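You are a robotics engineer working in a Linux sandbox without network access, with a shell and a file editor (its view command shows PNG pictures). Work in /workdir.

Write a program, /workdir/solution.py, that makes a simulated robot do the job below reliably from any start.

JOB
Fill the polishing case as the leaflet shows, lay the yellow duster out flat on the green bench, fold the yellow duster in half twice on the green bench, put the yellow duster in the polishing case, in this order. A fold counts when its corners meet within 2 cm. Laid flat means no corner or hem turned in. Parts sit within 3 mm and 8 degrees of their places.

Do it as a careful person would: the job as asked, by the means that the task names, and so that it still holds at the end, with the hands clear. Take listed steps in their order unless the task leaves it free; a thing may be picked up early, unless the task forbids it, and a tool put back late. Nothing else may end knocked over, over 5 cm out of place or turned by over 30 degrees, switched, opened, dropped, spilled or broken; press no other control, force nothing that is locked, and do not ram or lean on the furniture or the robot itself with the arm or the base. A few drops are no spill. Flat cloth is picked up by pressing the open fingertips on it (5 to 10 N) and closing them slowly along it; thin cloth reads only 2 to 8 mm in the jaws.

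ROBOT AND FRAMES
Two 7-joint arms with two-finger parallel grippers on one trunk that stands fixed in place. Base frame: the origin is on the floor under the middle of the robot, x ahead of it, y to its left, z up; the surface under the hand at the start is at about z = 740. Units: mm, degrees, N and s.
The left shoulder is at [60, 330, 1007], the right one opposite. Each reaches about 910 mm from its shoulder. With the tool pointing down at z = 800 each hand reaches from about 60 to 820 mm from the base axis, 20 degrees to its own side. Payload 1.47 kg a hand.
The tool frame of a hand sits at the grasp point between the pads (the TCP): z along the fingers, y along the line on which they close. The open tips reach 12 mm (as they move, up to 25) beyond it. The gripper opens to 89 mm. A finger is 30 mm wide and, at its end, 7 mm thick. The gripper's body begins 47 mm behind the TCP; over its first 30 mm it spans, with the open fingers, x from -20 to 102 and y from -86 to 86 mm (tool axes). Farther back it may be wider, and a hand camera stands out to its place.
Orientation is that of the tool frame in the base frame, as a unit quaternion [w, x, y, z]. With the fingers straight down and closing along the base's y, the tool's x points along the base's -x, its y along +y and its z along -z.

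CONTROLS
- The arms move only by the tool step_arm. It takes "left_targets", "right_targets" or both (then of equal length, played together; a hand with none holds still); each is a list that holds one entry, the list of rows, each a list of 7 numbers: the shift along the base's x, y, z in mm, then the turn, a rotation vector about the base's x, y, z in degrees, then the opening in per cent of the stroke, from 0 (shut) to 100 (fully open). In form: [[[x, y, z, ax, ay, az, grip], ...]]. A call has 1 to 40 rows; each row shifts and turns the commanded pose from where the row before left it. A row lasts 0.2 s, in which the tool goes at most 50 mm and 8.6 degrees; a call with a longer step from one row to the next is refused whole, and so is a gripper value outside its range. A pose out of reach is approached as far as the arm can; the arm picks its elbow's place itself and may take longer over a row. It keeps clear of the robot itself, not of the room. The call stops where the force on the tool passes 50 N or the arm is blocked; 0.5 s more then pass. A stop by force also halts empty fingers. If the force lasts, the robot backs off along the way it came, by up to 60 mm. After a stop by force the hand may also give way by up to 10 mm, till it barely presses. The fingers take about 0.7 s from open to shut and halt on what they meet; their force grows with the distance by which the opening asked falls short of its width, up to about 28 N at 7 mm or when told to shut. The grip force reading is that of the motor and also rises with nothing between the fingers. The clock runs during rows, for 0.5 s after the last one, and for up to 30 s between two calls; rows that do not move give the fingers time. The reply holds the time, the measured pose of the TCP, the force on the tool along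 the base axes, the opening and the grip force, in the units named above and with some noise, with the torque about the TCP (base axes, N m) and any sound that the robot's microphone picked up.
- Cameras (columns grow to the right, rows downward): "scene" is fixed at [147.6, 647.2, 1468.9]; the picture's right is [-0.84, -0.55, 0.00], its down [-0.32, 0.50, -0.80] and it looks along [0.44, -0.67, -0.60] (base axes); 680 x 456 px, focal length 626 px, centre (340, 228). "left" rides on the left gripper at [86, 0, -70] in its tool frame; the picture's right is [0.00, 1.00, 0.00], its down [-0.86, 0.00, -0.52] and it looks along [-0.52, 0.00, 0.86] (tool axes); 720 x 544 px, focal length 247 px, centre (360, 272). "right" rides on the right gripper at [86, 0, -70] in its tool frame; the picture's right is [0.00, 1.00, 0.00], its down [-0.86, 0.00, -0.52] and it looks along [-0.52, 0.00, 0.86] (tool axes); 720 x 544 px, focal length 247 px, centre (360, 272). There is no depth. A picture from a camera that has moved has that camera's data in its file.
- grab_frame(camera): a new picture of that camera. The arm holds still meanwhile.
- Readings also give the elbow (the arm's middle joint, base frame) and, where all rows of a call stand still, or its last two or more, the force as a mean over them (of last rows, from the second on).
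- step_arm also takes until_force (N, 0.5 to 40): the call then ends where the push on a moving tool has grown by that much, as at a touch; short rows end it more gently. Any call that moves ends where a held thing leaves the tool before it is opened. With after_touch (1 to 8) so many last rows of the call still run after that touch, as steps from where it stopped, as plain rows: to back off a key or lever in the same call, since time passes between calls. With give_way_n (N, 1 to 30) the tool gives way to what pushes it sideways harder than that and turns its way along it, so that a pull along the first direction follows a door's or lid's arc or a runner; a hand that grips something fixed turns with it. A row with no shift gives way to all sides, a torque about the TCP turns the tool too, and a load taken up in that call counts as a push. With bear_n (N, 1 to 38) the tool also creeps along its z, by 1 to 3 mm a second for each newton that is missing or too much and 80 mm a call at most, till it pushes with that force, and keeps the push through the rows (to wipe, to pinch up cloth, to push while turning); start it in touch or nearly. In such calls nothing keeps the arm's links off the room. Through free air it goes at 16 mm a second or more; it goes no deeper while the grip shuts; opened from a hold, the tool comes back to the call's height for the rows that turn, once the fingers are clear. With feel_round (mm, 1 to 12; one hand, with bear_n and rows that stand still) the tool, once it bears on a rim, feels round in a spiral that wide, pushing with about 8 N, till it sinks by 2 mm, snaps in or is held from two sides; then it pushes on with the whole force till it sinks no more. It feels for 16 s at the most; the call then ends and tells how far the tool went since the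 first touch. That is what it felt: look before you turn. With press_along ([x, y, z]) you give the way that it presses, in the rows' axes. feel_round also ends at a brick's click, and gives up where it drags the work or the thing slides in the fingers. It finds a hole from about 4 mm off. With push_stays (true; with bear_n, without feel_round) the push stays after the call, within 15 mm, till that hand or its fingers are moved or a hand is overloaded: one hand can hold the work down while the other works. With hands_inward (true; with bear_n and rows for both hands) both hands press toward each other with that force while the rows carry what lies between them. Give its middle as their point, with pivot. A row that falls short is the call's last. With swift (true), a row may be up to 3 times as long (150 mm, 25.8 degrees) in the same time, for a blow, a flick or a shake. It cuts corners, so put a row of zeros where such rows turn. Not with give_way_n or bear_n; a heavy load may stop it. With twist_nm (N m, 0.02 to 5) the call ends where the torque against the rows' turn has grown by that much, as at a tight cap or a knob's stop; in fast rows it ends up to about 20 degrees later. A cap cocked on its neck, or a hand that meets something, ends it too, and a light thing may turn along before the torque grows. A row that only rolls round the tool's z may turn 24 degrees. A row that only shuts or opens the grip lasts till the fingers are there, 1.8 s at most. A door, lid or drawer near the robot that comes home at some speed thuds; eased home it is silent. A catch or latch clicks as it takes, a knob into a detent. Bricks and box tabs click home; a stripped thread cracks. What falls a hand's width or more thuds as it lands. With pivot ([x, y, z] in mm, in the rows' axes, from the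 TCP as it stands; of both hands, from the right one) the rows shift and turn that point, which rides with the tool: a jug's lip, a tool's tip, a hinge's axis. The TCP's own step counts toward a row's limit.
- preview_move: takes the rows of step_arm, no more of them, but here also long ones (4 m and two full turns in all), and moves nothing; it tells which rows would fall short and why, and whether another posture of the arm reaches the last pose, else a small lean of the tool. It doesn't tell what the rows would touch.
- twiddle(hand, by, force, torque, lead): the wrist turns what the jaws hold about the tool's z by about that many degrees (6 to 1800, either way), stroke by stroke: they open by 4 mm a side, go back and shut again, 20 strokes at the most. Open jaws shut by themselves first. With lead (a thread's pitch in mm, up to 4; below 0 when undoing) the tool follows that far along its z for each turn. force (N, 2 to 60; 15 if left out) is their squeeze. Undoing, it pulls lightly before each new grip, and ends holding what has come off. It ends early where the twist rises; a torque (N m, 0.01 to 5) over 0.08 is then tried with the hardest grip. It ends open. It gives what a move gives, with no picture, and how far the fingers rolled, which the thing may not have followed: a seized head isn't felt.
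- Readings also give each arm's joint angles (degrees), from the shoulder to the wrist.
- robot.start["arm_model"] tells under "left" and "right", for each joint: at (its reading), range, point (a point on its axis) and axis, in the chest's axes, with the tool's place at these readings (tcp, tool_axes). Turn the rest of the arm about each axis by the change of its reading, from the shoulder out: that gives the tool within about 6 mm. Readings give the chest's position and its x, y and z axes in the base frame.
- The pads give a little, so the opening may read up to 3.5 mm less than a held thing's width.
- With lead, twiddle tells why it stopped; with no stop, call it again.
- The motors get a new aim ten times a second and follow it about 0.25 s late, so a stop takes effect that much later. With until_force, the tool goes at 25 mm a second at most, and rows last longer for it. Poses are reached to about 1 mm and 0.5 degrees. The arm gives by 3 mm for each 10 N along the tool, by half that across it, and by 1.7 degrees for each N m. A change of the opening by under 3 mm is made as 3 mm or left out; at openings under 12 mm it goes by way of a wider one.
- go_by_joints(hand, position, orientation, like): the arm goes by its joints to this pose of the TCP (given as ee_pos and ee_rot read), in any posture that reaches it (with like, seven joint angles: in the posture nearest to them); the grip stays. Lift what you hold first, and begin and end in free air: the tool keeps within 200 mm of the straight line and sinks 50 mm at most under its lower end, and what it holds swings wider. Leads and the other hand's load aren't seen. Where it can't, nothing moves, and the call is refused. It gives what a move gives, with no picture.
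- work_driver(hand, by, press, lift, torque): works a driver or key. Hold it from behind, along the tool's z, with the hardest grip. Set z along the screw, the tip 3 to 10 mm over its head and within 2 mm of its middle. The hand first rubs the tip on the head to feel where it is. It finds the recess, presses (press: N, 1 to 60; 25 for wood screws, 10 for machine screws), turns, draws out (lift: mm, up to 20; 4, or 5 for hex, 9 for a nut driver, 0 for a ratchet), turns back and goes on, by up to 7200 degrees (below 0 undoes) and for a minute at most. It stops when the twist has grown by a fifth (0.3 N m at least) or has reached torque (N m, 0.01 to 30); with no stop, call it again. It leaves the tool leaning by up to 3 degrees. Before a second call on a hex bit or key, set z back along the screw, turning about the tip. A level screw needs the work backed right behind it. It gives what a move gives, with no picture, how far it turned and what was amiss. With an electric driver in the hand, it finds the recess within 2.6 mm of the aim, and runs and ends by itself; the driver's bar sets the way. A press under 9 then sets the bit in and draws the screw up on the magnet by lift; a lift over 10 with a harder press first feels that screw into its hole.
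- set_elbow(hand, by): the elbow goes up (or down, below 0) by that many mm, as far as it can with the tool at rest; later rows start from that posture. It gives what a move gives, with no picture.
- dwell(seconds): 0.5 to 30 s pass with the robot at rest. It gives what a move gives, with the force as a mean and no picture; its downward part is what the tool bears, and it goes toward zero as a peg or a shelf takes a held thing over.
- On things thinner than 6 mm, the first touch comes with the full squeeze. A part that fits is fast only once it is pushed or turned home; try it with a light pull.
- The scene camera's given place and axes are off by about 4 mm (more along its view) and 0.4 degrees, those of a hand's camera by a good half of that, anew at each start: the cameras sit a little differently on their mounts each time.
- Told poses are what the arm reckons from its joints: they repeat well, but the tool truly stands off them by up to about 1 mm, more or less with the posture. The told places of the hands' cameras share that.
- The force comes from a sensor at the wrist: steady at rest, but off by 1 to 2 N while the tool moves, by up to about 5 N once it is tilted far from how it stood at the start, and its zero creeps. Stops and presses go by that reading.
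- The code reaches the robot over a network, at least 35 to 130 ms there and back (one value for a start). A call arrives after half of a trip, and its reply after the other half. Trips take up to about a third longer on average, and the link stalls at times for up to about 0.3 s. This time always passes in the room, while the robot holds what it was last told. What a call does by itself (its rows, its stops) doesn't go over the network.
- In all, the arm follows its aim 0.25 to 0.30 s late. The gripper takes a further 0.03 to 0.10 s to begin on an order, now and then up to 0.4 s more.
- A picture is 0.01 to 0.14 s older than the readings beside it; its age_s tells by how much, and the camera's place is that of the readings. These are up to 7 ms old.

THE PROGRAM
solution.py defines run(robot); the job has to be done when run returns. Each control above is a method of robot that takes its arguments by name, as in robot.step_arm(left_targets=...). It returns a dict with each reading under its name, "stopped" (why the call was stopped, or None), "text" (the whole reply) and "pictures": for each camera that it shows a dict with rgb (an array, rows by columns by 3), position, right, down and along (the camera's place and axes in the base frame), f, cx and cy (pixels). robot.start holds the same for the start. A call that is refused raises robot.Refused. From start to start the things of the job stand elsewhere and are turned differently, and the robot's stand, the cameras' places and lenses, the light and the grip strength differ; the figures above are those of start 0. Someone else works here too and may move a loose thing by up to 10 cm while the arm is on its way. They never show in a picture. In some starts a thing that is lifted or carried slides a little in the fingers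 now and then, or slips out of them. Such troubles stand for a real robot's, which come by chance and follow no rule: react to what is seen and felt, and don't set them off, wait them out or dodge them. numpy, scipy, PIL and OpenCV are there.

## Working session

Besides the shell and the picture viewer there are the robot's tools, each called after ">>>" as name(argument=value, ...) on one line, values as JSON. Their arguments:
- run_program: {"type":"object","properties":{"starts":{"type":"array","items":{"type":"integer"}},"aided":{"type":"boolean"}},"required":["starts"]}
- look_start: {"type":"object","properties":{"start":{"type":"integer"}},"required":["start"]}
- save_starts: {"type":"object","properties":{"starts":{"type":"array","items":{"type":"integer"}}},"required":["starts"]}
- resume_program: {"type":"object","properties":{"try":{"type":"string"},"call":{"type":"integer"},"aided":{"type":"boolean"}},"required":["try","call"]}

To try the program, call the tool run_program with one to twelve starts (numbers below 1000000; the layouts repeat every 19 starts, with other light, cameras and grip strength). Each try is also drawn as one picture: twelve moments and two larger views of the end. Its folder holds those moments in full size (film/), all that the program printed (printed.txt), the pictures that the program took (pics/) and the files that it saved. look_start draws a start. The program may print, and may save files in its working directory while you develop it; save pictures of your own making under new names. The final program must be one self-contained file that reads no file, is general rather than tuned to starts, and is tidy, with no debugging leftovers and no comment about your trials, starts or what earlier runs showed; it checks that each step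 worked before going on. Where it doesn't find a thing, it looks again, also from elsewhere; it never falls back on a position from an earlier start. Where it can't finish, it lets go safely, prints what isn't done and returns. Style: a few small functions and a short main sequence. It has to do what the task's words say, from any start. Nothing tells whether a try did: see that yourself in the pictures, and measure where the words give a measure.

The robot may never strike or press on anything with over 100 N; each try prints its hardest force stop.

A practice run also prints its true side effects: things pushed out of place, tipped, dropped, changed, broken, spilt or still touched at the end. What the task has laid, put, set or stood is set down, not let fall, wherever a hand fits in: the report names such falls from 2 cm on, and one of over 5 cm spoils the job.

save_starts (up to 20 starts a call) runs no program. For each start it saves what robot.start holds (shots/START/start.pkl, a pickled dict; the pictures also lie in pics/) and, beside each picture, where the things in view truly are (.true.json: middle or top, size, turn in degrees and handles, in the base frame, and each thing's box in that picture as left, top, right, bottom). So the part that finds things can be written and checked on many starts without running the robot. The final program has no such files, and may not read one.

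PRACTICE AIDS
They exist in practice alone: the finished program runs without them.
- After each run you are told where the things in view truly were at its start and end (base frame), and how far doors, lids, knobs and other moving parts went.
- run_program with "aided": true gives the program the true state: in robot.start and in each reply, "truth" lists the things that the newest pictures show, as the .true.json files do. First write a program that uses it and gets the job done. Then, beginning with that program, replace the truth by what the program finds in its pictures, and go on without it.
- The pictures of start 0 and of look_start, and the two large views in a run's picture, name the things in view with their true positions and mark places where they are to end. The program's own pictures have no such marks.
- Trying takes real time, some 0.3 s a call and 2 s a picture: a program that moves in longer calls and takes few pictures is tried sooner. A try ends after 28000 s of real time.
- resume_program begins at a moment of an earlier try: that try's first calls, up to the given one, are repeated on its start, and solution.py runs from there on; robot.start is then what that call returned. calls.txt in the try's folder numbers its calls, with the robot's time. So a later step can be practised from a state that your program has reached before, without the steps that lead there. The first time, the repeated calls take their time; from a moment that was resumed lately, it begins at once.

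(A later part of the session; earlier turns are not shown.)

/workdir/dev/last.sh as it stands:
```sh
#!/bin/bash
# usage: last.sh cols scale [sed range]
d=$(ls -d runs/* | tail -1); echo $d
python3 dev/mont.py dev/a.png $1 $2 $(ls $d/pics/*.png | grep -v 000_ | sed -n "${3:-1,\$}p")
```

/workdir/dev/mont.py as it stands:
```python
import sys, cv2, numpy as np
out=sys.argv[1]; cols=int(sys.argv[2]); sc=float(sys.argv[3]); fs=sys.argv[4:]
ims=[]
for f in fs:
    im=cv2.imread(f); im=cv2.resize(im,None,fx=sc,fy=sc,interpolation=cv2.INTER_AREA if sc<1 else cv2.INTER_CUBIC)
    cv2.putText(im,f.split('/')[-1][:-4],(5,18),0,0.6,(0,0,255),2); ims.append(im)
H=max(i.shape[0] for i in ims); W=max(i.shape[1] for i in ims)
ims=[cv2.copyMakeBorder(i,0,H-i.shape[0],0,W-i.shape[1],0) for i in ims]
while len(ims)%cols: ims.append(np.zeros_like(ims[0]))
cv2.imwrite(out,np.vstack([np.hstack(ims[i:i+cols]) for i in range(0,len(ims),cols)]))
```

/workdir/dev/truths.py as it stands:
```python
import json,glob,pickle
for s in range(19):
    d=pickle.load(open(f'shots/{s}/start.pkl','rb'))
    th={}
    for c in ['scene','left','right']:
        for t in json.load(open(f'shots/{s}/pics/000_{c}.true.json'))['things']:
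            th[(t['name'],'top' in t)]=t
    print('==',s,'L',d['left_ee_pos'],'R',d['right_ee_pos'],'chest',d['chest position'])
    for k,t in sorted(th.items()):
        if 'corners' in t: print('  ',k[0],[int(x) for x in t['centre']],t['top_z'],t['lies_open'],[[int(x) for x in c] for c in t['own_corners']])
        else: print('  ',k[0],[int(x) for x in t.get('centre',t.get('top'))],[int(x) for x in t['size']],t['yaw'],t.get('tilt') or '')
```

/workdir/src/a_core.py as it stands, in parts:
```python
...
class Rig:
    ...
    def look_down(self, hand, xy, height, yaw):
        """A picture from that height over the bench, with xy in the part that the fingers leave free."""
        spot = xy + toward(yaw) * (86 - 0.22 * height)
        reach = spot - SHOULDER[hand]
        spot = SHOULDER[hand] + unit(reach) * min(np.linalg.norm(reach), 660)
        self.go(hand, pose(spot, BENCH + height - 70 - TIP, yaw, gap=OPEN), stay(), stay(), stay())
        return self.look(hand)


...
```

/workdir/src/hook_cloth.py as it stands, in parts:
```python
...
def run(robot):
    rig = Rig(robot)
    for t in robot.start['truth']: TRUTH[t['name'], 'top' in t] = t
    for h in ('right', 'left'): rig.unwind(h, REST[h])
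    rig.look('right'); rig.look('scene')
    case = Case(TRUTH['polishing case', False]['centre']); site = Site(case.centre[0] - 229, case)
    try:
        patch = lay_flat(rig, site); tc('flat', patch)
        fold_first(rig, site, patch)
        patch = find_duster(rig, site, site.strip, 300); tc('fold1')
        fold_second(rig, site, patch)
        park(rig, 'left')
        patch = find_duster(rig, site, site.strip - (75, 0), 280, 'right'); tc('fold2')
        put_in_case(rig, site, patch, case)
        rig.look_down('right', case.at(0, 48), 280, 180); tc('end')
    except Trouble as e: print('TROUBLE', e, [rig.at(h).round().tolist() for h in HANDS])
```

```bash
cd /workdir; sed -i 's/min(np.linalg.norm(reach), 660)/min(np.linalg.norm(reach), 560)/' src/a_core.py; cat src/a_core.py src/d_cloth.py src/hook_cloth.py > solution.py; python3 dev/truths.py | head -80
```

```text
== 0 L [387.4, 57.5, 1096.6] R [454.2, -351.6, 1073.4] chest [-0.1, 0.1, 1007.0]
   blue compound bar [365, -415, 783] [30, 22, 62] 171.0 
   green bench [695, -192, 740] [1280, 780] -90.0 
   hard buffing wheel [329, -339, 758] [54, 54, 20] -69.0 21
   polishing board [492, -265, 746] [320, 304, 12] -90.0 
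   polishing case [534, -265, 779] [300, 208, 54] -90.0 
   polishing case [534, -217, 758] [188, 192] -90.0 
   red compound bar [359, -195, 783] [30, 22, 62] 77.0 
   white compound bar [391, -273, 783] [30, 22, 62] 133.0 
   yellow duster [709, 323, 753] 785.0 0.4 [[586, 264, 741], [803, 238, 741], [821, 393, 741], [621, 420, 741]]
== 1 L [455.7, 79.5, 1000.6] R [454.4, -378.9, 1042.6] chest [0.2, -0.2, 1007.2]
   blue compound bar [379, -531, 771] [30, 22, 62] -52.0 
   green bench [745, -292, 740] [1280, 780] -90.0 
   hard buffing wheel [423, -460, 762] [54, 54, 20] -90.0 
   polishing board [542, -365, 746] [320, 304, 12] -90.0 
   polishing case [584, -365, 779] [300, 208, 54] -90.0 
   polishing case [584, -318, 758] [188, 192] -90.0 
   red compound bar [431, -245, 783] [30, 22, 62] -28.0 
   white compound bar [390, -189, 771] [30, 22, 62] -172.0 
   yellow duster [714, 233, 753] 785.0 0.4 [[601, 157, 741], [819, 162, 741], [814, 319, 741], [613, 317, 741]]
== 2 L [457.9, 66.2, 1027.7] R [374.7, -271.7, 1104.4] chest [0.2, 0.2, 1007.0]
   blue compound bar [371, -341, 783] [30, 22, 62] 42.0 
   green bench [695, -192, 740] [1280, 780] -90.0 
   hard buffing wheel [327, -404, 758] [54, 54, 20] 8.0 20
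   polishing board [492, -265, 746] [320, 304, 12] -90.0 
   polishing case [534, -265, 779] [300, 208, 54] -90.0 
   polishing case [534, -217, 758] [188, 192] -90.0 
   red compound bar [366, -218, 783] [30, 22, 62] 150.0 
   white compound bar [389, -290, 783] [30, 22, 62] 0.0 
   yellow duster [691, 271, 753] 785.0 0.39 [[583, 189, 741], [800, 207, 741], [786, 363, 741], [585, 349, 741]]
== 3 L [438.3, 150.6, 1001.5] R [399.1, -234.4, 1050.5] chest [-0.0, 0.1, 1006.8]
   blue compound bar [295, -202, 783] [30, 22, 62] -176.0 
   green bench [645, -142, 740] [1280, 780] -90.0 
   hard buffing wheel [306, -356, 762] [54, 54, 20] 94.0 
   polishing board [442, -215, 746] [320, 304, 12] -90.0 
   polishing case [484, -215, 779] [300, 208, 54] -90.0 
   polishing case [484, -167, 758] [188, 192] -90.0 
   polishing leaflet [766, -93, 873] [420, 193, 265] -91.0 
   red compound bar [339, -62, 783] [30, 22, 62] -1.0 
   white compound bar [306, -245, 783] [30, 22, 62] 136.0 
   yellow duster [582, 388, 753] 785.0 0.4 [[479, 299, 741], [695, 329, 741], [672, 485, 741], [472, 459, 741]]
== 4 L [424.5, 184.7, 1040.3] R [412.7, -266.3, 1034.4] chest [-0.1, -0.1, 1007.0]
   blue compound bar [426, -266, 783] [30, 22, 62] -4.0 
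   green bench [745, -142, 740] [1280, 780] -90.0 
   hard buffing wheel [404, -334, 762] [54, 54, 20] -163.0 
   polishing board [542, -215, 746] [320, 304, 12] -90.0 
   polishing case [584, -215, 779] [300, 208, 54] -90.0 
   polishing case [584, -167, 758] [188, 192] -90.0 
   red compound bar [407, -101, 783] [30, 22, 62] 65.0 
   white compound bar [398, -209, 783] [30, 22, 62] -22.0 
   yellow duster [706, 368, 753] 785.0 0.39 [[589, 299, 741], [807, 291, 741], [812, 448, 741], [611, 458, 741]]
== 5 L [418.3, 198.5, 1052.7] R [433.4, -163.7, 1055.4] chest [0.1, 0.1, 1007.0]
   blue compound bar [334, -201, 783] [30, 22, 62] -146.0 
   green bench [645, -92, 740] [1280, 780] -90.0 
   hard buffing wheel [298, -312, 762] [54, 54, 20] 99.0 
   polishing board [442, -165, 746] [320, 304, 12] -90.0 
   polishing case [484, -165, 779] [300, 208, 54] -90.0 
   polishing case [484, -117, 758] [188, 192] -90.0 
   polishing leaflet [756, -65, 873] [420, 193, 265] -88.0 
   red compound bar [324, -108, 783] [30, 22, 62] -90.0 
   white compound bar [340, -250, 783] [30, 22, 62] -78.0 
   yellow duster [607, 356, 753] 785.0 0.4 [[511, 260, 741], [724, 306, 741], [690, 459, 741], [493, 420, 741]]
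== 6 L [433.2, 162.8, 1060.9] R [419.2, -196.1, 1035.3] chest [0.1, 0.1, 1007.3]
   blue compound bar [342, -275, 783] [30, 22, 62] -145.0 
   green bench [645, -142, 740] [1280, 780] -90.0 
   hard buffing wheel [313, -385, 759] [54, 54, 20] -111.0 22
   polishing board [442, -215, 746] [320, 304, 12] -90.0 
   polishing case [484, -215, 779] [300, 208, 54] -90.0 
   polishing case [484, -167, 758] [188, 192] -90.0 
   polishing leaflet [763, -80, 873] [420, 193, 265] -96.0 
   red compound bar [292, -115, 783] [30, 22, 62] -5.0 
   white compound bar [315, -63, 783] [30, 22, 62] -171.0 
   yellow duster [638, 332, 753] 785.0 0.4 [[510, 289, 741], [721, 237, 741], [758, 389, 741], [563, 440, 741]]
== 7 L [461.9, 28.4, 1084.4] R [428.4, -323.5, 1020.8] chest [0.0, 0.1, 1007.1]
   blue compound bar [393, -362, 783] [30, 22, 62] -172.0 
   green bench [745, -242, 740] [1280, 780] -90.0 
   hard buffing wheel [398, -419, 762] [54, 54, 20] -7.0 
   polishing board [542, -315, 746] [320, 304, 12] -90.0 
   polishing case [584, -315, 779] [300, 208, 54] -90.0 
   polishing case [584, -267, 758] [188, 192] -90.0 
```

>>> run_program(starts=[9], aided=true)

```text
start 9: the program ran to its end; ended at 151 s after 65 calls; force stops 0; side effects: none; picture: runs/046_start9/film.png
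truly, at the start (base frame, mm): white compound bar middle [448.0, -257.0, 783.0], turned -87.0 degrees; red compound bar middle [393.0, -157.0, 783.0], turned -35.0 degrees; blue compound bar middle [405.0, -292.0, 783.0], turned -54.0 degrees; hard buffing wheel middle [395.0, -387.0, 762.0], turned -78.0 degrees; yellow duster middle [701.0, 299.0, 753.0], its own corners [[593.0, 216.0, 741.0], [810.0, 234.0, 741.0], [796.0, 390.0, 741.0], [596.0, 377.0, 741.0]], 40% lying open; green bench top [745.0, -192.0, 740.0], turned -90.0 degrees; polishing case top [584.0, -217.0, 758.0], turned -90.0 degrees; polishing board middle [542.0, -265.0, 746.0], turned -90.0 degrees; polishing case middle [584.0, -265.0, 779.0], turned -90.0 degrees
truly, at the end (base frame, mm): white compound bar middle [448.0, -257.0, 783.0], turned -87.0 degrees; red compound bar middle [393.0, -157.0, 783.0], turned -35.0 degrees; blue compound bar middle [405.0, -292.0, 783.0], turned -54.0 degrees; hard buffing wheel middle [395.0, -387.0, 762.0], turned -78.0 degrees; yellow duster middle [576.0, -211.0, 761.0], its own corners [[488.0, -145.0, 759.0], [503.0, -145.0, 759.0], [510.0, -148.0, 770.0], [501.0, -147.0, 764.0]], 28% lying open; green bench top [745.0, -192.0, 740.0], turned -90.0 degrees; polishing case top [584.0, -217.0, 758.0], turned -90.0 degrees; polishing case middle [584.0, -265.0, 779.0], turned -90.0 degrees; polishing board middle [542.0, -265.0, 746.0], turned -90.0 degrees; polishing leaflet middle [885.0, -139.0, 873.0], turned -107.0 degrees
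flat seen-true [[5, -3], [1, -2], [0, -4], [4, -6]] area 0.98
fold1 bottom-top near (7, -11) far (8, -9) len 302
fold2 spread 24 T1,T2,B2 - B1 [[-9, 10, 1], [2, 4, 8], [6, -4, 13]]
end spread 25 T1,T2,B2 - B1 [[-15, 0, 0], [-2, -2, 5], [7, -3, 11]]
```

```bash
cd /workdir; dev/last.sh 3 0.7; ls runs/046_start9/pics/*.png
```

```text
runs/046_start9
runs/046_start9/pics/000_left.png
runs/046_start9/pics/000_right.png
runs/046_start9/pics/000_scene.png
runs/046_start9/pics/005_right.png
runs/046_start9/pics/006_scene.png
runs/046_start9/pics/008_left.png
runs/046_start9/pics/016_left.png
runs/046_start9/pics/026_left.png
runs/046_start9/pics/037_left.png
runs/046_start9/pics/053_left.png
runs/046_start9/pics/061_left.png
runs/046_start9/pics/068_left.png
runs/046_start9/pics/076_right.png
runs/046_start9/pics/087_right.png
```

View /workdir/dev/a.png

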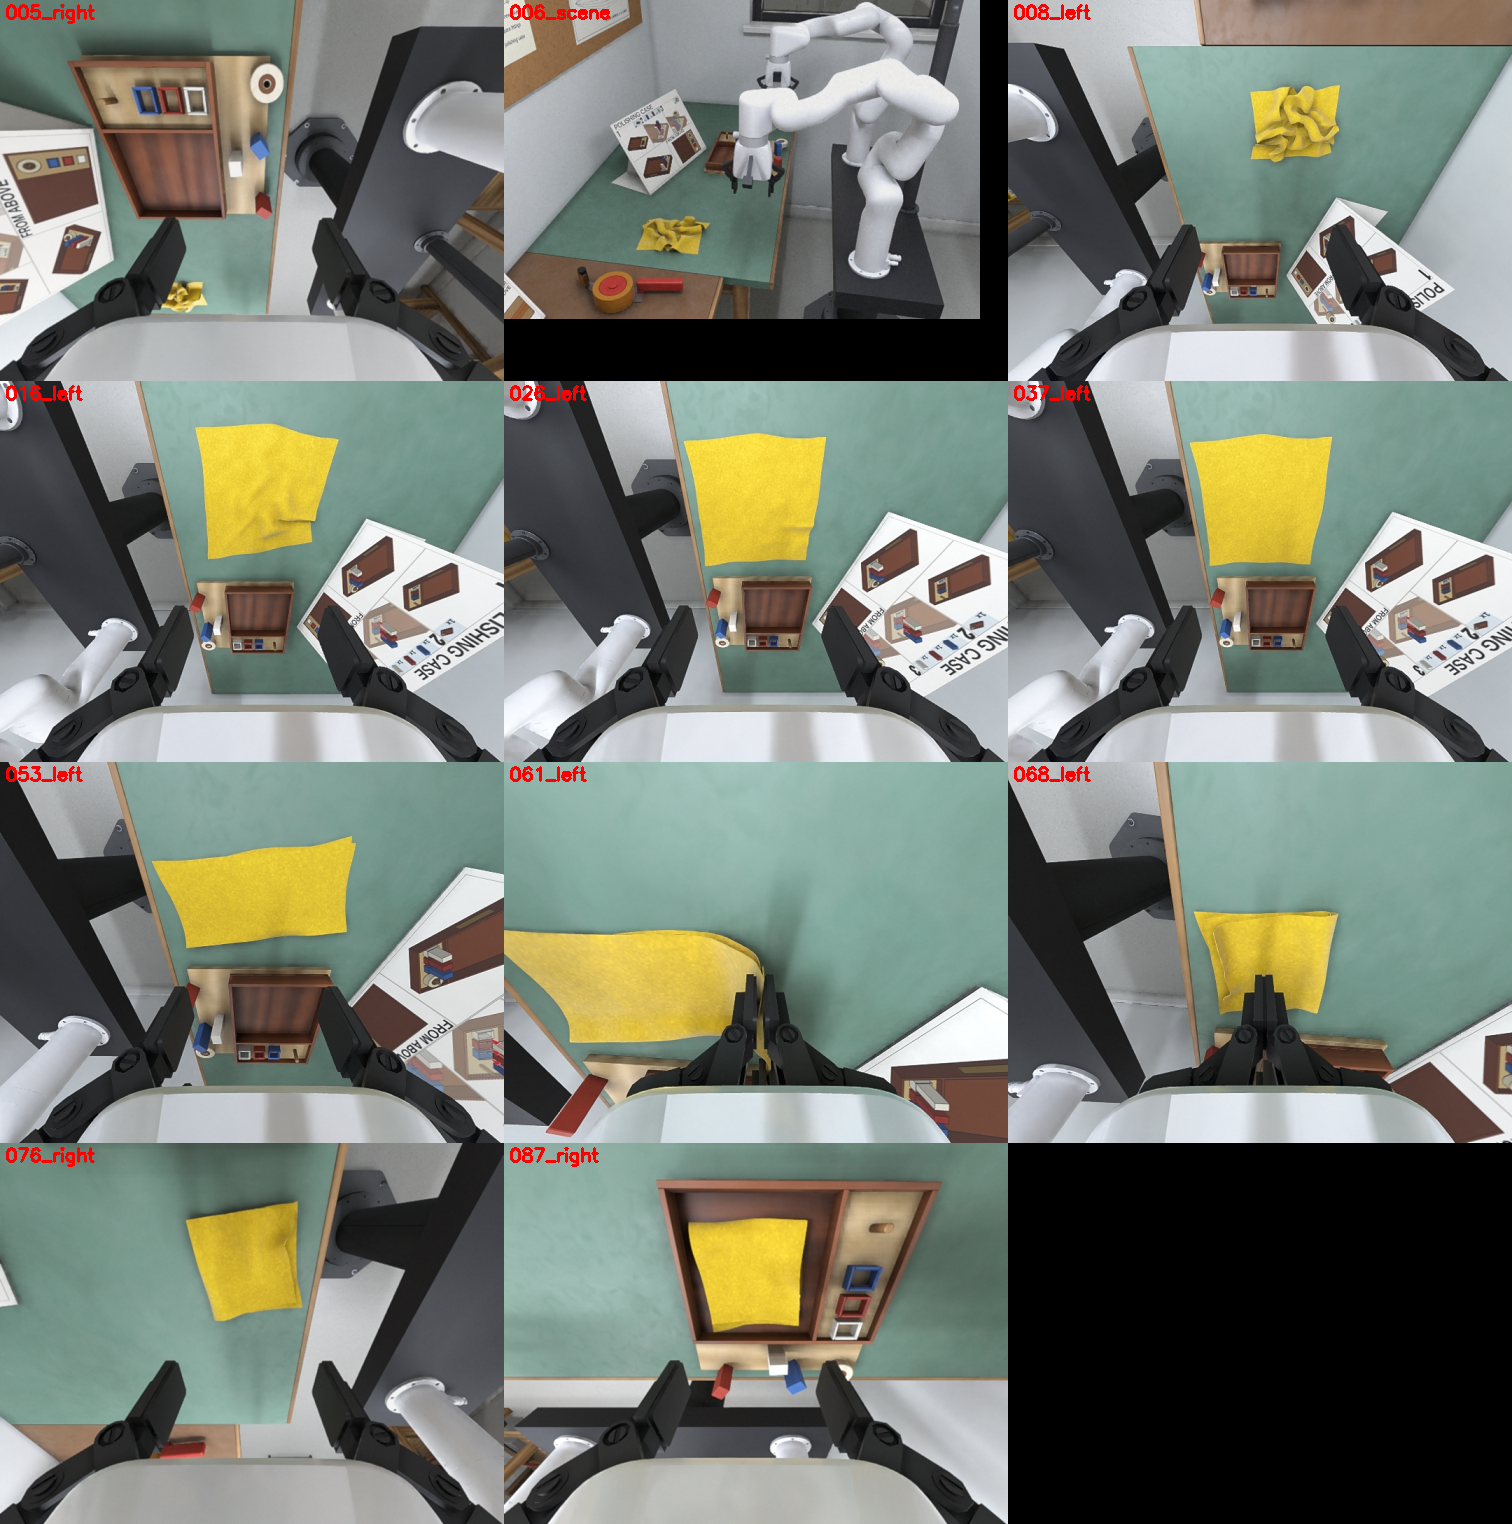

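>>> run_program(starts=[0,1,3,5], aided=true)

```text
start 0: the program ran to its end; ended at 102 s after 44 calls; force stops 0; side effects: lk duster is still touched; picture: runs/047_start0/film.png
truly, at the start (base frame, mm): white compound bar middle [391.0, -273.0, 783.0], turned 133.0 degrees; red compound bar middle [359.0, -195.0, 783.0], turned 77.0 degrees; blue compound bar middle [365.0, -415.0, 783.0], turned 171.0 degrees; hard buffing wheel middle [329.0, -339.0, 758.0], turned -69.0 degrees; yellow duster middle [709.0, 323.0, 753.0], its own corners [[586.0, 264.0, 741.0], [803.0, 238.0, 741.0], [821.0, 393.0, 741.0], [621.0, 420.0, 741.0]], 40% lying open; green bench top [695.0, -192.0, 740.0], turned -90.0 degrees; polishing case top [534.0, -217.0, 758.0], turned -90.0 degrees; polishing case middle [534.0, -265.0, 779.0], turned -90.0 degrees; polishing board middle [492.0, -265.0, 746.0], turned -90.0 degrees
truly, at the end (base frame, mm): white compound bar middle [391.0, -273.0, 783.0], turned 133.0 degrees; red compound bar middle [359.0, -195.0, 783.0], turned 77.0 degrees; blue compound bar middle [365.0, -415.0, 783.0], turned 171.0 degrees; hard buffing wheel middle [329.0, -339.0, 758.0], turned -69.0 degrees; yellow duster middle [497.0, 44.0, 750.0], its own corners [[337.0, 100.0, 741.0], [345.0, 81.0, 741.0], [598.0, 111.0, 776.0], [583.0, 114.0, 804.0]], 45% lying open; polishing case top [534.0, -217.0, 758.0], turned -90.0 degrees; polishing leaflet middle [838.0, -199.0, 873.0], turned -104.0 degrees; polishing board middle [492.0, -265.0, 746.0], turned -90.0 degrees; polishing case middle [534.0, -265.0, 779.0], turned -90.0 degrees
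flat seen-true [[-2, -3], [1, -2], [0, 3], [-3, 2]] area 1.01
fold1 bottom-top near (6, -19) far (6, -10) len 301
TROUBLE the left hand did not get there: out of reach [[584.0, 109.0, 783.0, 278.0, -1.0, -0.0, 0.0], [612.0, -4.0, 782.0, 98.0, 10.0, 1.0, 0.0]]

start 1: the program ran to its end; ended at 87 s after 36 calls; force stops 0; side effects: none; picture: runs/047_start1/film.png
truly, at the start (base frame, mm): white compound bar middle [390.0, -189.0, 771.0], turned -172.0 degrees; red compound bar middle [431.0, -245.0, 783.0], turned -28.0 degrees; blue compound bar middle [379.0, -531.0, 771.0], turned -52.0 degrees; hard buffing wheel middle [423.0, -460.0, 762.0], turned -90.0 degrees; yellow duster middle [714.0, 233.0, 753.0], its own corners [[601.0, 157.0, 741.0], [819.0, 162.0, 741.0], [814.0, 319.0, 741.0], [613.0, 317.0, 741.0]], 40% lying open; green bench top [745.0, -292.0, 740.0], turned -90.0 degrees; polishing case top [584.0, -318.0, 758.0], turned -90.0 degrees; polishing case middle [584.0, -365.0, 779.0], turned -90.0 degrees; polishing board middle [542.0, -365.0, 746.0], turned -90.0 degrees
truly, at the end (base frame, mm): white compound bar middle [390.0, -189.0, 771.0], turned -172.0 degrees; red compound bar middle [431.0, -245.0, 783.0], turned -28.0 degrees; blue compound bar middle [379.0, -531.0, 771.0], turned -52.0 degrees; hard buffing wheel middle [423.0, -460.0, 762.0], turned -90.0 degrees; yellow duster middle [532.0, 18.0, 742.0], its own corners [[365.0, 73.0, 742.0], [373.0, 62.0, 741.0], [673.0, 100.0, 741.0], [666.0, 108.0, 741.0]], 52% lying open; green bench top [745.0, -292.0, 740.0], turned -90.0 degrees; polishing case top [584.0, -318.0, 758.0], turned -90.0 degrees; polishing board middle [542.0,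 -365.0, 746.0], turned -90.0 degrees; polishing leaflet middle [878.0, -342.0, 873.0], turned -88.0 degrees; polishing case middle [584.0, -365.0, 779.0], turned -90.0 degrees
truly, parts that move: brown carton right bottom flap turns from 90 (shut) to 0 (open) degrees: -0 at the start, -0 to -0 on the way, -0 at the end
flat seen-true [[5, -2], [4, 1], [2, 0], [3, -2]] area 0.99
TROUBLE the left hand did not get there: out of reach [[673.0, -25.0, 882.0, 188.0, -0.0, 0.0, 50.0], [412.0, -64.0, 900.0, 188.0, -0.0, -0.0, 50.0]]

start 3: the program ran to its end; ended at 120 s after 52 calls; force stops 0; side effects: lk duster is still touched; picture: runs/047_start3/film.png
truly, at the start (base frame, mm): white compound bar middle [306.0, -245.0, 783.0], turned 136.0 degrees; red compound bar middle [339.0, -62.0, 783.0], turned -1.0 degrees; blue compound bar middle [295.0, -202.0, 783.0], turned -176.0 degrees; hard buffing wheel middle [306.0, -356.0, 762.0], turned 94.0 degrees; yellow duster middle [582.0, 388.0, 753.0], its own corners [[479.0, 299.0, 741.0], [695.0, 329.0, 741.0], [672.0, 485.0, 741.0], [472.0, 459.0, 741.0]], 40% lying open; green bench top [645.0, -142.0, 740.0], turned -90.0 degrees; polishing case top [484.0, -167.0, 758.0], turned -90.0 degrees; polishing case middle [484.0, -215.0, 779.0], turned -90.0 degrees; polishing board middle [442.0, -215.0, 746.0], turned -90.0 degrees; polishing leaflet middle [766.0, -93.0, 873.0], turned -91.0 degrees
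truly, at the end (base frame, mm): white compound bar middle [306.0, -245.0, 783.0], turned 136.0 degrees; red compound bar middle [339.0, -62.0, 783.0], turned -1.0 degrees; blue compound bar middle [295.0, -202.0, 783.0], turned -176.0 degrees; hard buffing wheel middle [306.0, -356.0, 762.0], turned 94.0 degrees; yellow duster middle [443.0, 94.0, 752.0], its own corners [[284.0, 143.0, 741.0], [294.0, 142.0, 741.0], [532.0, 169.0, 782.0], [532.0, 178.0, 784.0]], 43% lying open; polishing case top [484.0, -167.0, 758.0], turned -90.0 degrees; polishing leaflet middle [766.0, -93.0, 873.0], turned -91.0 degrees; polishing board middle [442.0, -215.0, 746.0], turned -90.0 degrees; polishing case middle [484.0, -215.0, 779.0], turned -90.0 degrees
flat seen-true [[1, 0], [0, 0], [-1, 1], [0, 0]] area 0.99
fold1 bottom-top near (11, -3) far (10, -11) len 302
TROUBLE the right hand did not get there: out of reach [[534.0, 157.0, 783.0, 279.0, -0.0, -1.0, 0.0], [553.0, 46.0, 781.0, 99.0, 10.0, 1.0, 0.0]]

start 5: the program ran to its end; ended at 116 s after 49 calls; force stops 0; side effects: none; picture: runs/047_start5/film.png
truly, at the start (base frame, mm): white compound bar middle [340.0, -250.0, 783.0], turned -78.0 degrees; red compound bar middle [324.0, -108.0, 783.0], turned -90.0 degrees; blue compound bar middle [334.0, -201.0, 783.0], turned -146.0 degrees; hard buffing wheel middle [298.0, -312.0, 762.0], turned 99.0 degrees; yellow duster middle [607.0, 356.0, 753.0], its own corners [[511.0, 260.0, 741.0], [724.0, 306.0, 741.0], [690.0, 459.0, 741.0], [493.0, 420.0, 741.0]], 40% lying open; green bench top [645.0, -92.0, 740.0], turned -90.0 degrees; polishing case top [484.0, -117.0, 758.0], turned -90.0 degrees; polishing case middle [484.0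, -165.0, 779.0], turned -90.0 degrees; polishing board middle [442.0, -165.0, 746.0], turned -90.0 degrees; polishing leaflet middle [756.0, -65.0, 873.0], turned -88.0 degrees
truly, at the end (base frame, mm): white compound bar middle [340.0, -250.0, 783.0], turned -78.0 degrees; red compound bar middle [324.0, -108.0, 783.0], turned -90.0 degrees; blue compound bar middle [334.0, -201.0, 783.0], turned -146.0 degrees; hard buffing wheel middle [298.0, -312.0, 762.0], turned 99.0 degrees; yellow duster middle [379.0, 132.0, 747.0], its own corners [[285.0, 206.0, 741.0], [293.0, 192.0, 741.0], [461.0, 109.0, 752.0], [302.0, 195.0, 743.0]], 27% lying open; green bench top [645.0, -92.0, 740.0], turned -90.0 degrees; polishing case top [484.0, -117.0, 758.0], turned -90.0 degrees; polishing board middle [442.0, -165.0, 746.0], turned -90.0 degrees; polishing case middle [484.0, -165.0, 779.0], turned -90.0 degrees; polishing leaflet middle [756.0, -65.0, 873.0], turned -88.0 degrees
flat seen-true [[5, -1], [6, 1], [3, 2], [3, 0]] area 0.99
fold1 bottom-top near (10, -12) far (8, -5) len 301
TROUBLE the left hand did not get there: out of reach [[328.0, 178.0, 820.0, 278.0, -0.0, 18.0, 0.0], [360.0, 72.0, 823.0, 98.0, 10.0, -13.0, 0.0]]
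```

```bash
cd /workdir; for s in 0 1 3 5; do echo "--- $s"; tail -4 runs/047_start$s/calls.txt | cut -c1-400; done; ls runs/047_start0; python3 dev/mont.py dev/a.png 2 1 runs/047_start0/film/$(ls runs/047_start0/film | tail -1) runs/047_start3/film/$(ls runs/047_start3/film | tail -1)  runs/047_start5/film/$(ls runs/047_start5/film | tail -1) $(ls runs/047_start5/pics/*.png | tail -1)
```

```text
--- 0
41 97.2 s step_arm
42 98.4 s step_arm
43 100.5 s step_arm
44 102.1 s step_arm
--- 1
33 79.1 s step_arm
34 83.6 s step_arm
35 85.0 s step_arm
36 87.0 s step_arm
--- 3
49 113.8 s step_arm
50 115.0 s step_arm
51 117.8 s step_arm
52 120.2 s step_arm
--- 5
46 110.2 s step_arm
47 111.8 s step_arm
48 114.1 s step_arm
49 115.7 s step_arm
calls.txt
film
film.png
pics
printed.txt
solution.py
```

View /workdir/dev/a.png

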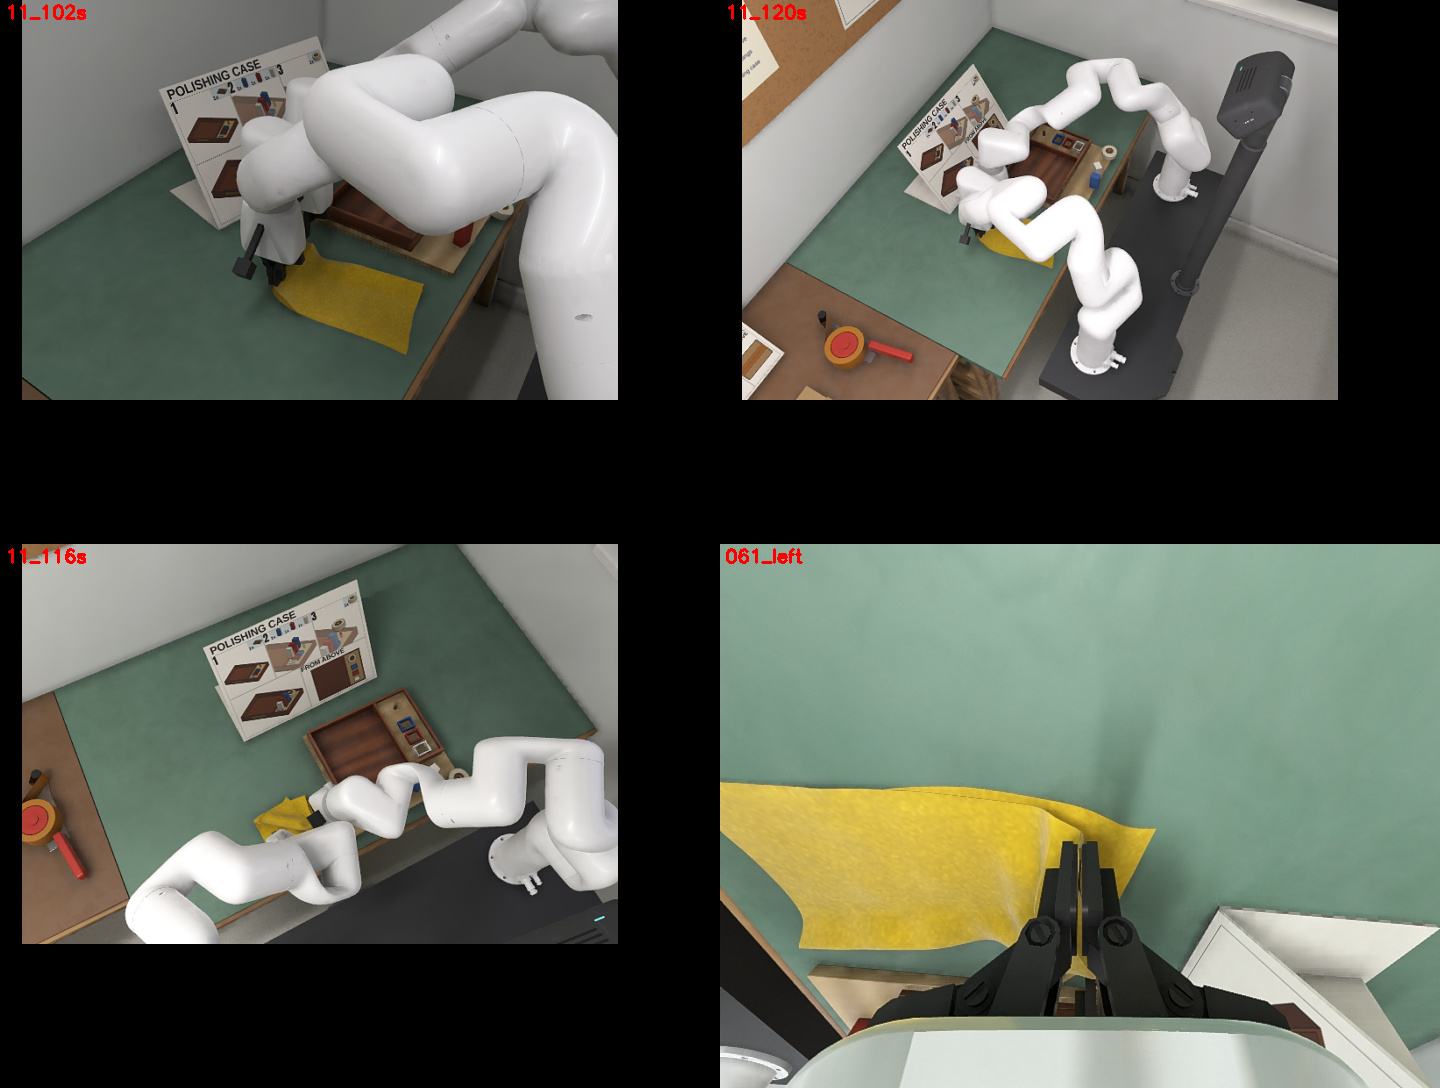

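```bash
cd /workdir; sed -i "s/print('TROUBLE', e, \[rig.at(h).round().tolist() for h in HANDS\])/print('TROUBLE', e, [rig.at(h).round().tolist() for h in HANDS], rig.state['text'][:900])/" src/hook_cloth.py; cat src/a_core.py src/d_cloth.py src/hook_cloth.py > solution.py; tail -2 solution.py
```

```text
        rig.look_down('right', case.at(0, 48), 280, 180); tc('end')
    except Trouble as e: print('TROUBLE', e, [rig.at(h).round().tolist() for h in HANDS], rig.state['text'][:900])
```

>>> run_program(starts=[0,1,5], aided=true)

```text
start 0: the program ran to its end; ended at 97 s after 44 calls; force stops 0; side effects: lk duster is still touched; picture: runs/048_start0/film.png
truly, at the start (base frame, mm): white compound bar middle [391.0, -273.0, 783.0], turned 133.0 degrees; red compound bar middle [359.0, -195.0, 783.0], turned 77.0 degrees; blue compound bar middle [365.0, -415.0, 783.0], turned 171.0 degrees; hard buffing wheel middle [329.0, -339.0, 758.0], turned -69.0 degrees; yellow duster middle [709.0, 323.0, 753.0], its own corners [[586.0, 264.0, 741.0], [803.0, 238.0, 741.0], [821.0, 393.0, 741.0], [621.0, 420.0, 741.0]], 40% lying open; green bench top [695.0, -192.0, 740.0], turned -90.0 degrees; polishing case top [534.0, -217.0, 758.0], turned -90.0 degrees; polishing case middle [534.0, -265.0, 779.0], turned -90.0 degrees; polishing board middle [492.0, -265.0, 746.0], turned -90.0 degrees
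truly, at the end (base frame, mm): white compound bar middle [391.0, -273.0, 783.0], turned 133.0 degrees; red compound bar middle [359.0, -195.0, 783.0], turned 77.0 degrees; blue compound bar middle [365.0, -415.0, 783.0], turned 171.0 degrees; hard buffing wheel middle [329.0, -339.0, 758.0], turned -69.0 degrees; yellow duster middle [490.0, 44.0, 753.0], its own corners [[331.0, 100.0, 742.0], [339.0, 86.0, 741.0], [583.0, 121.0, 782.0], [582.0, 128.0, 785.0]], 45% lying open; polishing case top [534.0, -217.0, 758.0], turned -90.0 degrees; polishing leaflet middle [838.0, -199.0, 873.0], turned -104.0 degrees; polishing board middle [492.0, -265.0, 746.0], turned -90.0 degrees; polishing case middle [534.0, -265.0, 779.0], turned -90.0 degrees
flat seen-true [[-2, -2], [2, 0], [1, 1], [-2, 1]] area 1.01
fold1 bottom-top near (9, -15) far (6, -8) len 303
TROUBLE the right hand did not get there: out of reach [[583.0, 108.0, 784.0, 278.0, -0.0, -1.0, 0.0], [611.0, -2.0, 783.0, 98.0, 10.0, 1.0, 0.0]] time_s: 97.2
left_ee_pos: [583.7, 108.3, 807.5]
left_ee_rot: [-0.006, 0.659, 0.752, -0.002]
left_force: [0.9, -3.0, 0.1]
left_wrist_torque: [-0.07, 0.01, 0.02]
left_finger_gap: 4.8
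left_gripper_force: 27.8
left_joint angles: [27.4, 30.4, -5.0, 102.8, 3.3, 47.6, 118.4]
left_elbow: [234.1, 245.0, 1233.0]
right_ee_pos: [611.7, -6.2, 806.5]
right_ee_rot: [-0.055, 0.753, -0.652, -0.073]
right_force: [-0.4, 3.2, 0.2]
right_wrist_torque: [0.02, 0.11, 0.0]
right_finger_gap: 2.0
right_gripper_force: 11.0
right_joint angles: [24.3, 41.2, 4.2, 86.3, 9.4, 50.3, 103.3]
right_elbow: [270.1, -231.1, 1193.0]
left joints allow a turn about the tool's z of: [330.0, -90.0]
right joints allow a turn about the tool's z of: [80.0, -310.0]
chest position: [-0.1, 0.1, 1007.0]
chest axes: [[1.0, 0.0, 0.0], [0.0, 1.0, 0.0], [0.0, 0.0, 1.0]]

start 1: the program ran to its end; ended at 84 s after 36 calls; force stops 0; side effects: none; picture: runs/048_start1/film.png
truly, at the start (base frame, mm): white compound bar middle [390.0, -189.0, 771.0], turned -172.0 degrees; red compound bar middle [431.0, -245.0, 783.0], turned -28.0 degrees; blue compound bar middle [379.0, -531.0, 771.0], turned -52.0 degrees; hard buffing wheel middle [423.0, -460.0, 762.0], turned -90.0 degrees; yellow duster middle [714.0, 233.0, 753.0], its own corners [[601.0, 157.0, 741.0], [819.0, 162.0, 741.0], [814.0, 319.0, 741.0], [613.0, 317.0, 741.0]], 40% lying open; green bench top [745.0, -292.0, 740.0], turned -90.0 degrees; polishing case top [584.0, -318.0, 758.0], turned -90.0 degrees; polishing case middle [584.0, -365.0, 779.0], turned -90.0 degrees; polishing board middle [542.0, -365.0, 746.0], turned -90.0 degrees
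truly, at the end (base frame, mm): white compound bar middle [390.0, -189.0, 771.0], turned -172.0 degrees; red compound bar middle [431.0, -245.0, 783.0], turned -28.0 degrees; blue compound bar middle [379.0, -531.0, 771.0], turned -52.0 degrees; hard buffing wheel middle [423.0, -460.0, 762.0], turned -90.0 degrees; yellow duster middle [532.0, 17.0, 742.0], its own corners [[364.0, 73.0, 741.0], [374.0, 58.0, 741.0], [673.0, 98.0, 741.0], [664.0, 110.0, 741.0]], 52% lying open; green bench top [745.0, -292.0, 740.0], turned -90.0 degrees; polishing case top [584.0, -318.0, 758.0], turned -90.0 degrees; polishing board middle [542.0, -365.0, 746.0], turned -90.0 degrees; polishing leaflet middle [878.0, -342.0, 873.0], turned -88.0 degrees; polishing case middle [584.0, -365.0, 779.0], turned -90.0 degrees
truly, parts that move: brown carton right bottom flap turns from 90 (shut) to 0 (open) degrees: -0 at the start, -0 to -0 on the way, -0 at the end
flat seen-true [[5, -2], [4, 1], [2, 0], [2, -3]] area 0.99
TROUBLE the left hand did not get there: out of reach [[672.0, -25.0, 882.0, 188.0, 0.0, 0.0, 50.0], [413.0, -64.0, 901.0, 188.0, -0.0, 0.0, 50.0]] time_s: 84.2
left_ee_pos: [672.5, -25.0, 905.8]
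left_ee_rot: [0.001, 0.998, 0.07, -0.002]
left_force: [0.1, 0.0, 0.0]
left_wrist_torque: [-0.02, 0.03, 0.0]
left_finger_gap: 49.8
left_gripper_force: 0.1
left_joint angles: [28.3, 66.7, 8.4, 23.4, -7.4, 90.2, 39.6]
left_elbow: [311.1, 186.2, 1074.9]
left hand out of reach, approached as far as the arm can: row 6 (row 6: the arm is stretched; short by 18.0 mm and 0.0 degrees)
right_ee_pos: [412.4, -63.6, 924.9]
right_ee_rot: [0.002, 0.998, 0.069, 0.002]
right_force: [0.2, 0.1, -0.1]
right_wrist_torque: [-0.01, 0.05, -0.01]
right_finger_gap: 50.5
right_gripper_force: 0.1
right_joint angles: [30.5, -2.6, 6.7, 127.1, 0.1, 55.4, 29.2]
right_elbow: [89.9, -305.2, 1302.0]
left joints allow a turn about the tool's z of: [220.0, -140.0]
right joints allow a turn about the tool's z of: [140.0, -200.0]
chest position: [0.2, -0.2, 1007.2]
chest axes: [

start 5: the program ran to its end; ended at 152 s after 65 calls; force stops 0; side effects: none; picture: runs/048_start5/film.png
truly, at the start (base frame, mm): white compound bar middle [340.0, -250.0, 783.0], turned -78.0 degrees; red compound bar middle [324.0, -108.0, 783.0], turned -90.0 degrees; blue compound bar middle [334.0, -201.0, 783.0], turned -146.0 degrees; hard buffing wheel middle [298.0, -312.0, 762.0], turned 99.0 degrees; yellow duster middle [607.0, 356.0, 753.0], its own corners [[511.0, 260.0, 741.0], [724.0, 306.0, 741.0], [690.0, 459.0, 741.0], [493.0, 420.0, 741.0]], 40% lying open; green bench top [645.0, -92.0, 740.0], turned -90.0 degrees; polishing case top [484.0, -117.0, 758.0], turned -90.0 degrees; polishing case middle [484.0, -165.0, 779.0], turned -90.0 degrees; polishing board middle [442.0, -165.0, 746.0], turned -90.0 degrees; polishing leaflet middle [756.0, -65.0, 873.0], turned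 -88.0 degrees
truly, at the end (base frame, mm): white compound bar middle [340.0, -250.0, 783.0], turned -78.0 degrees; red compound bar middle [324.0, -108.0, 783.0], turned -90.0 degrees; blue compound bar middle [334.0, -201.0, 783.0], turned -146.0 degrees; hard buffing wheel middle [298.0, -312.0, 762.0], turned 99.0 degrees; yellow duster middle [442.0, -50.0, 771.0], its own corners [[381.0, 77.0, 741.0], [428.0, 94.0, 741.0], [423.0, -66.0, 760.0], [407.0, -58.0, 759.0]], 33% lying open; green bench top [645.0, -92.0, 740.0], turned -90.0 degrees; polishing case top [484.0, -117.0, 758.0], turned -90.0 degrees; polishing case middle [484.0, -165.0, 779.0], turned -90.0 degrees; polishing board middle [442.0, -165.0, 746.0], turned -90.0 degrees; polishing leaflet middle [756.0, -65.0, 873.0], turned -88.0 degrees
flat seen-true [[4, -1], [6, 1], [3, 2], [3, 0]] area 0.99
fold1 bottom-top near (9, -11) far (10, -8) len 301
fold2 spread 57 T1,T2,B2 - B1 [[-12, 10, 1], [13, -4, 2], [43, -4, 7]]
end spread 161 T1,T2,B2 - B1 [[-47, -17, 0], [-21, -152, 18], [-5, -160, 19]]
```

```bash
cd /workdir; cat runs/048_start5/calls.txt | tr '\n' ';' | sed 's/ s / /g; s/step_arm/./g'; echo; ls runs/048_start5/pics/*.png | xargs -n1 basename | tr '\n' ' '; python3 dev/mont.py dev/a.png 2 1 $(ls runs/048_start5/pics/*.png | tail -5 | head -4)
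```

```text
1 5.4 go_by_joints;2 10.6 go_by_joints;3 10.7 grab_frame;4 10.8 grab_frame;5 13.2 .;6 13.3 grab_frame;7 16.3 .;8 17.5 .;9 22.3 .;10 23.6 .;11 26.4 .;12 26.5 grab_frame;13 30.2 .;14 31.5 .;15 33.5 .;16 34.8 .;17 35.8 .;18 38.5 .;19 41.3 .;20 41.4 grab_frame;21 45.1 .;22 46.4 .;23 47.4 .;24 48.8 .;25 49.8 .;26 53.3 .;27 56.1 .;28 56.2 grab_frame;29 62.6 .;30 64.3 .;31 66.1 .;32 74.1 .;33 79.3 .;34 83.0 .;35 84.4 .;36 86.2 .;37 89.3 .;38 91.5 .;39 91.6 grab_frame;40 94.2 .;41 95.8 .;42 97.0 .;43 99.3 .;44 100.9 .;45 101.0 grab_frame;46 107.9 .;47 109.3 .;48 111.5 .;49 113.7 .;50 113.8 grab_frame;51 115.3 .;52 122.1 .;53 123.0 .;54 125.3 .;55 127.5 .;56 127.6 grab_frame;57 131.0 .;58 132.6 .;59 133.9 .;60 135.7 .;61 139.7 .;62 147.6 .;63 149.8 .;64 151.6 .;65 151.7 grab_frame;
000_left.png 000_right.png 000_scene.png 005_right.png 006_scene.png 008_left.png 016_left.png 027_left.png 037_left.png 053_left.png 060_left.png 067_left.png 074_right.png 086_right.png 
```

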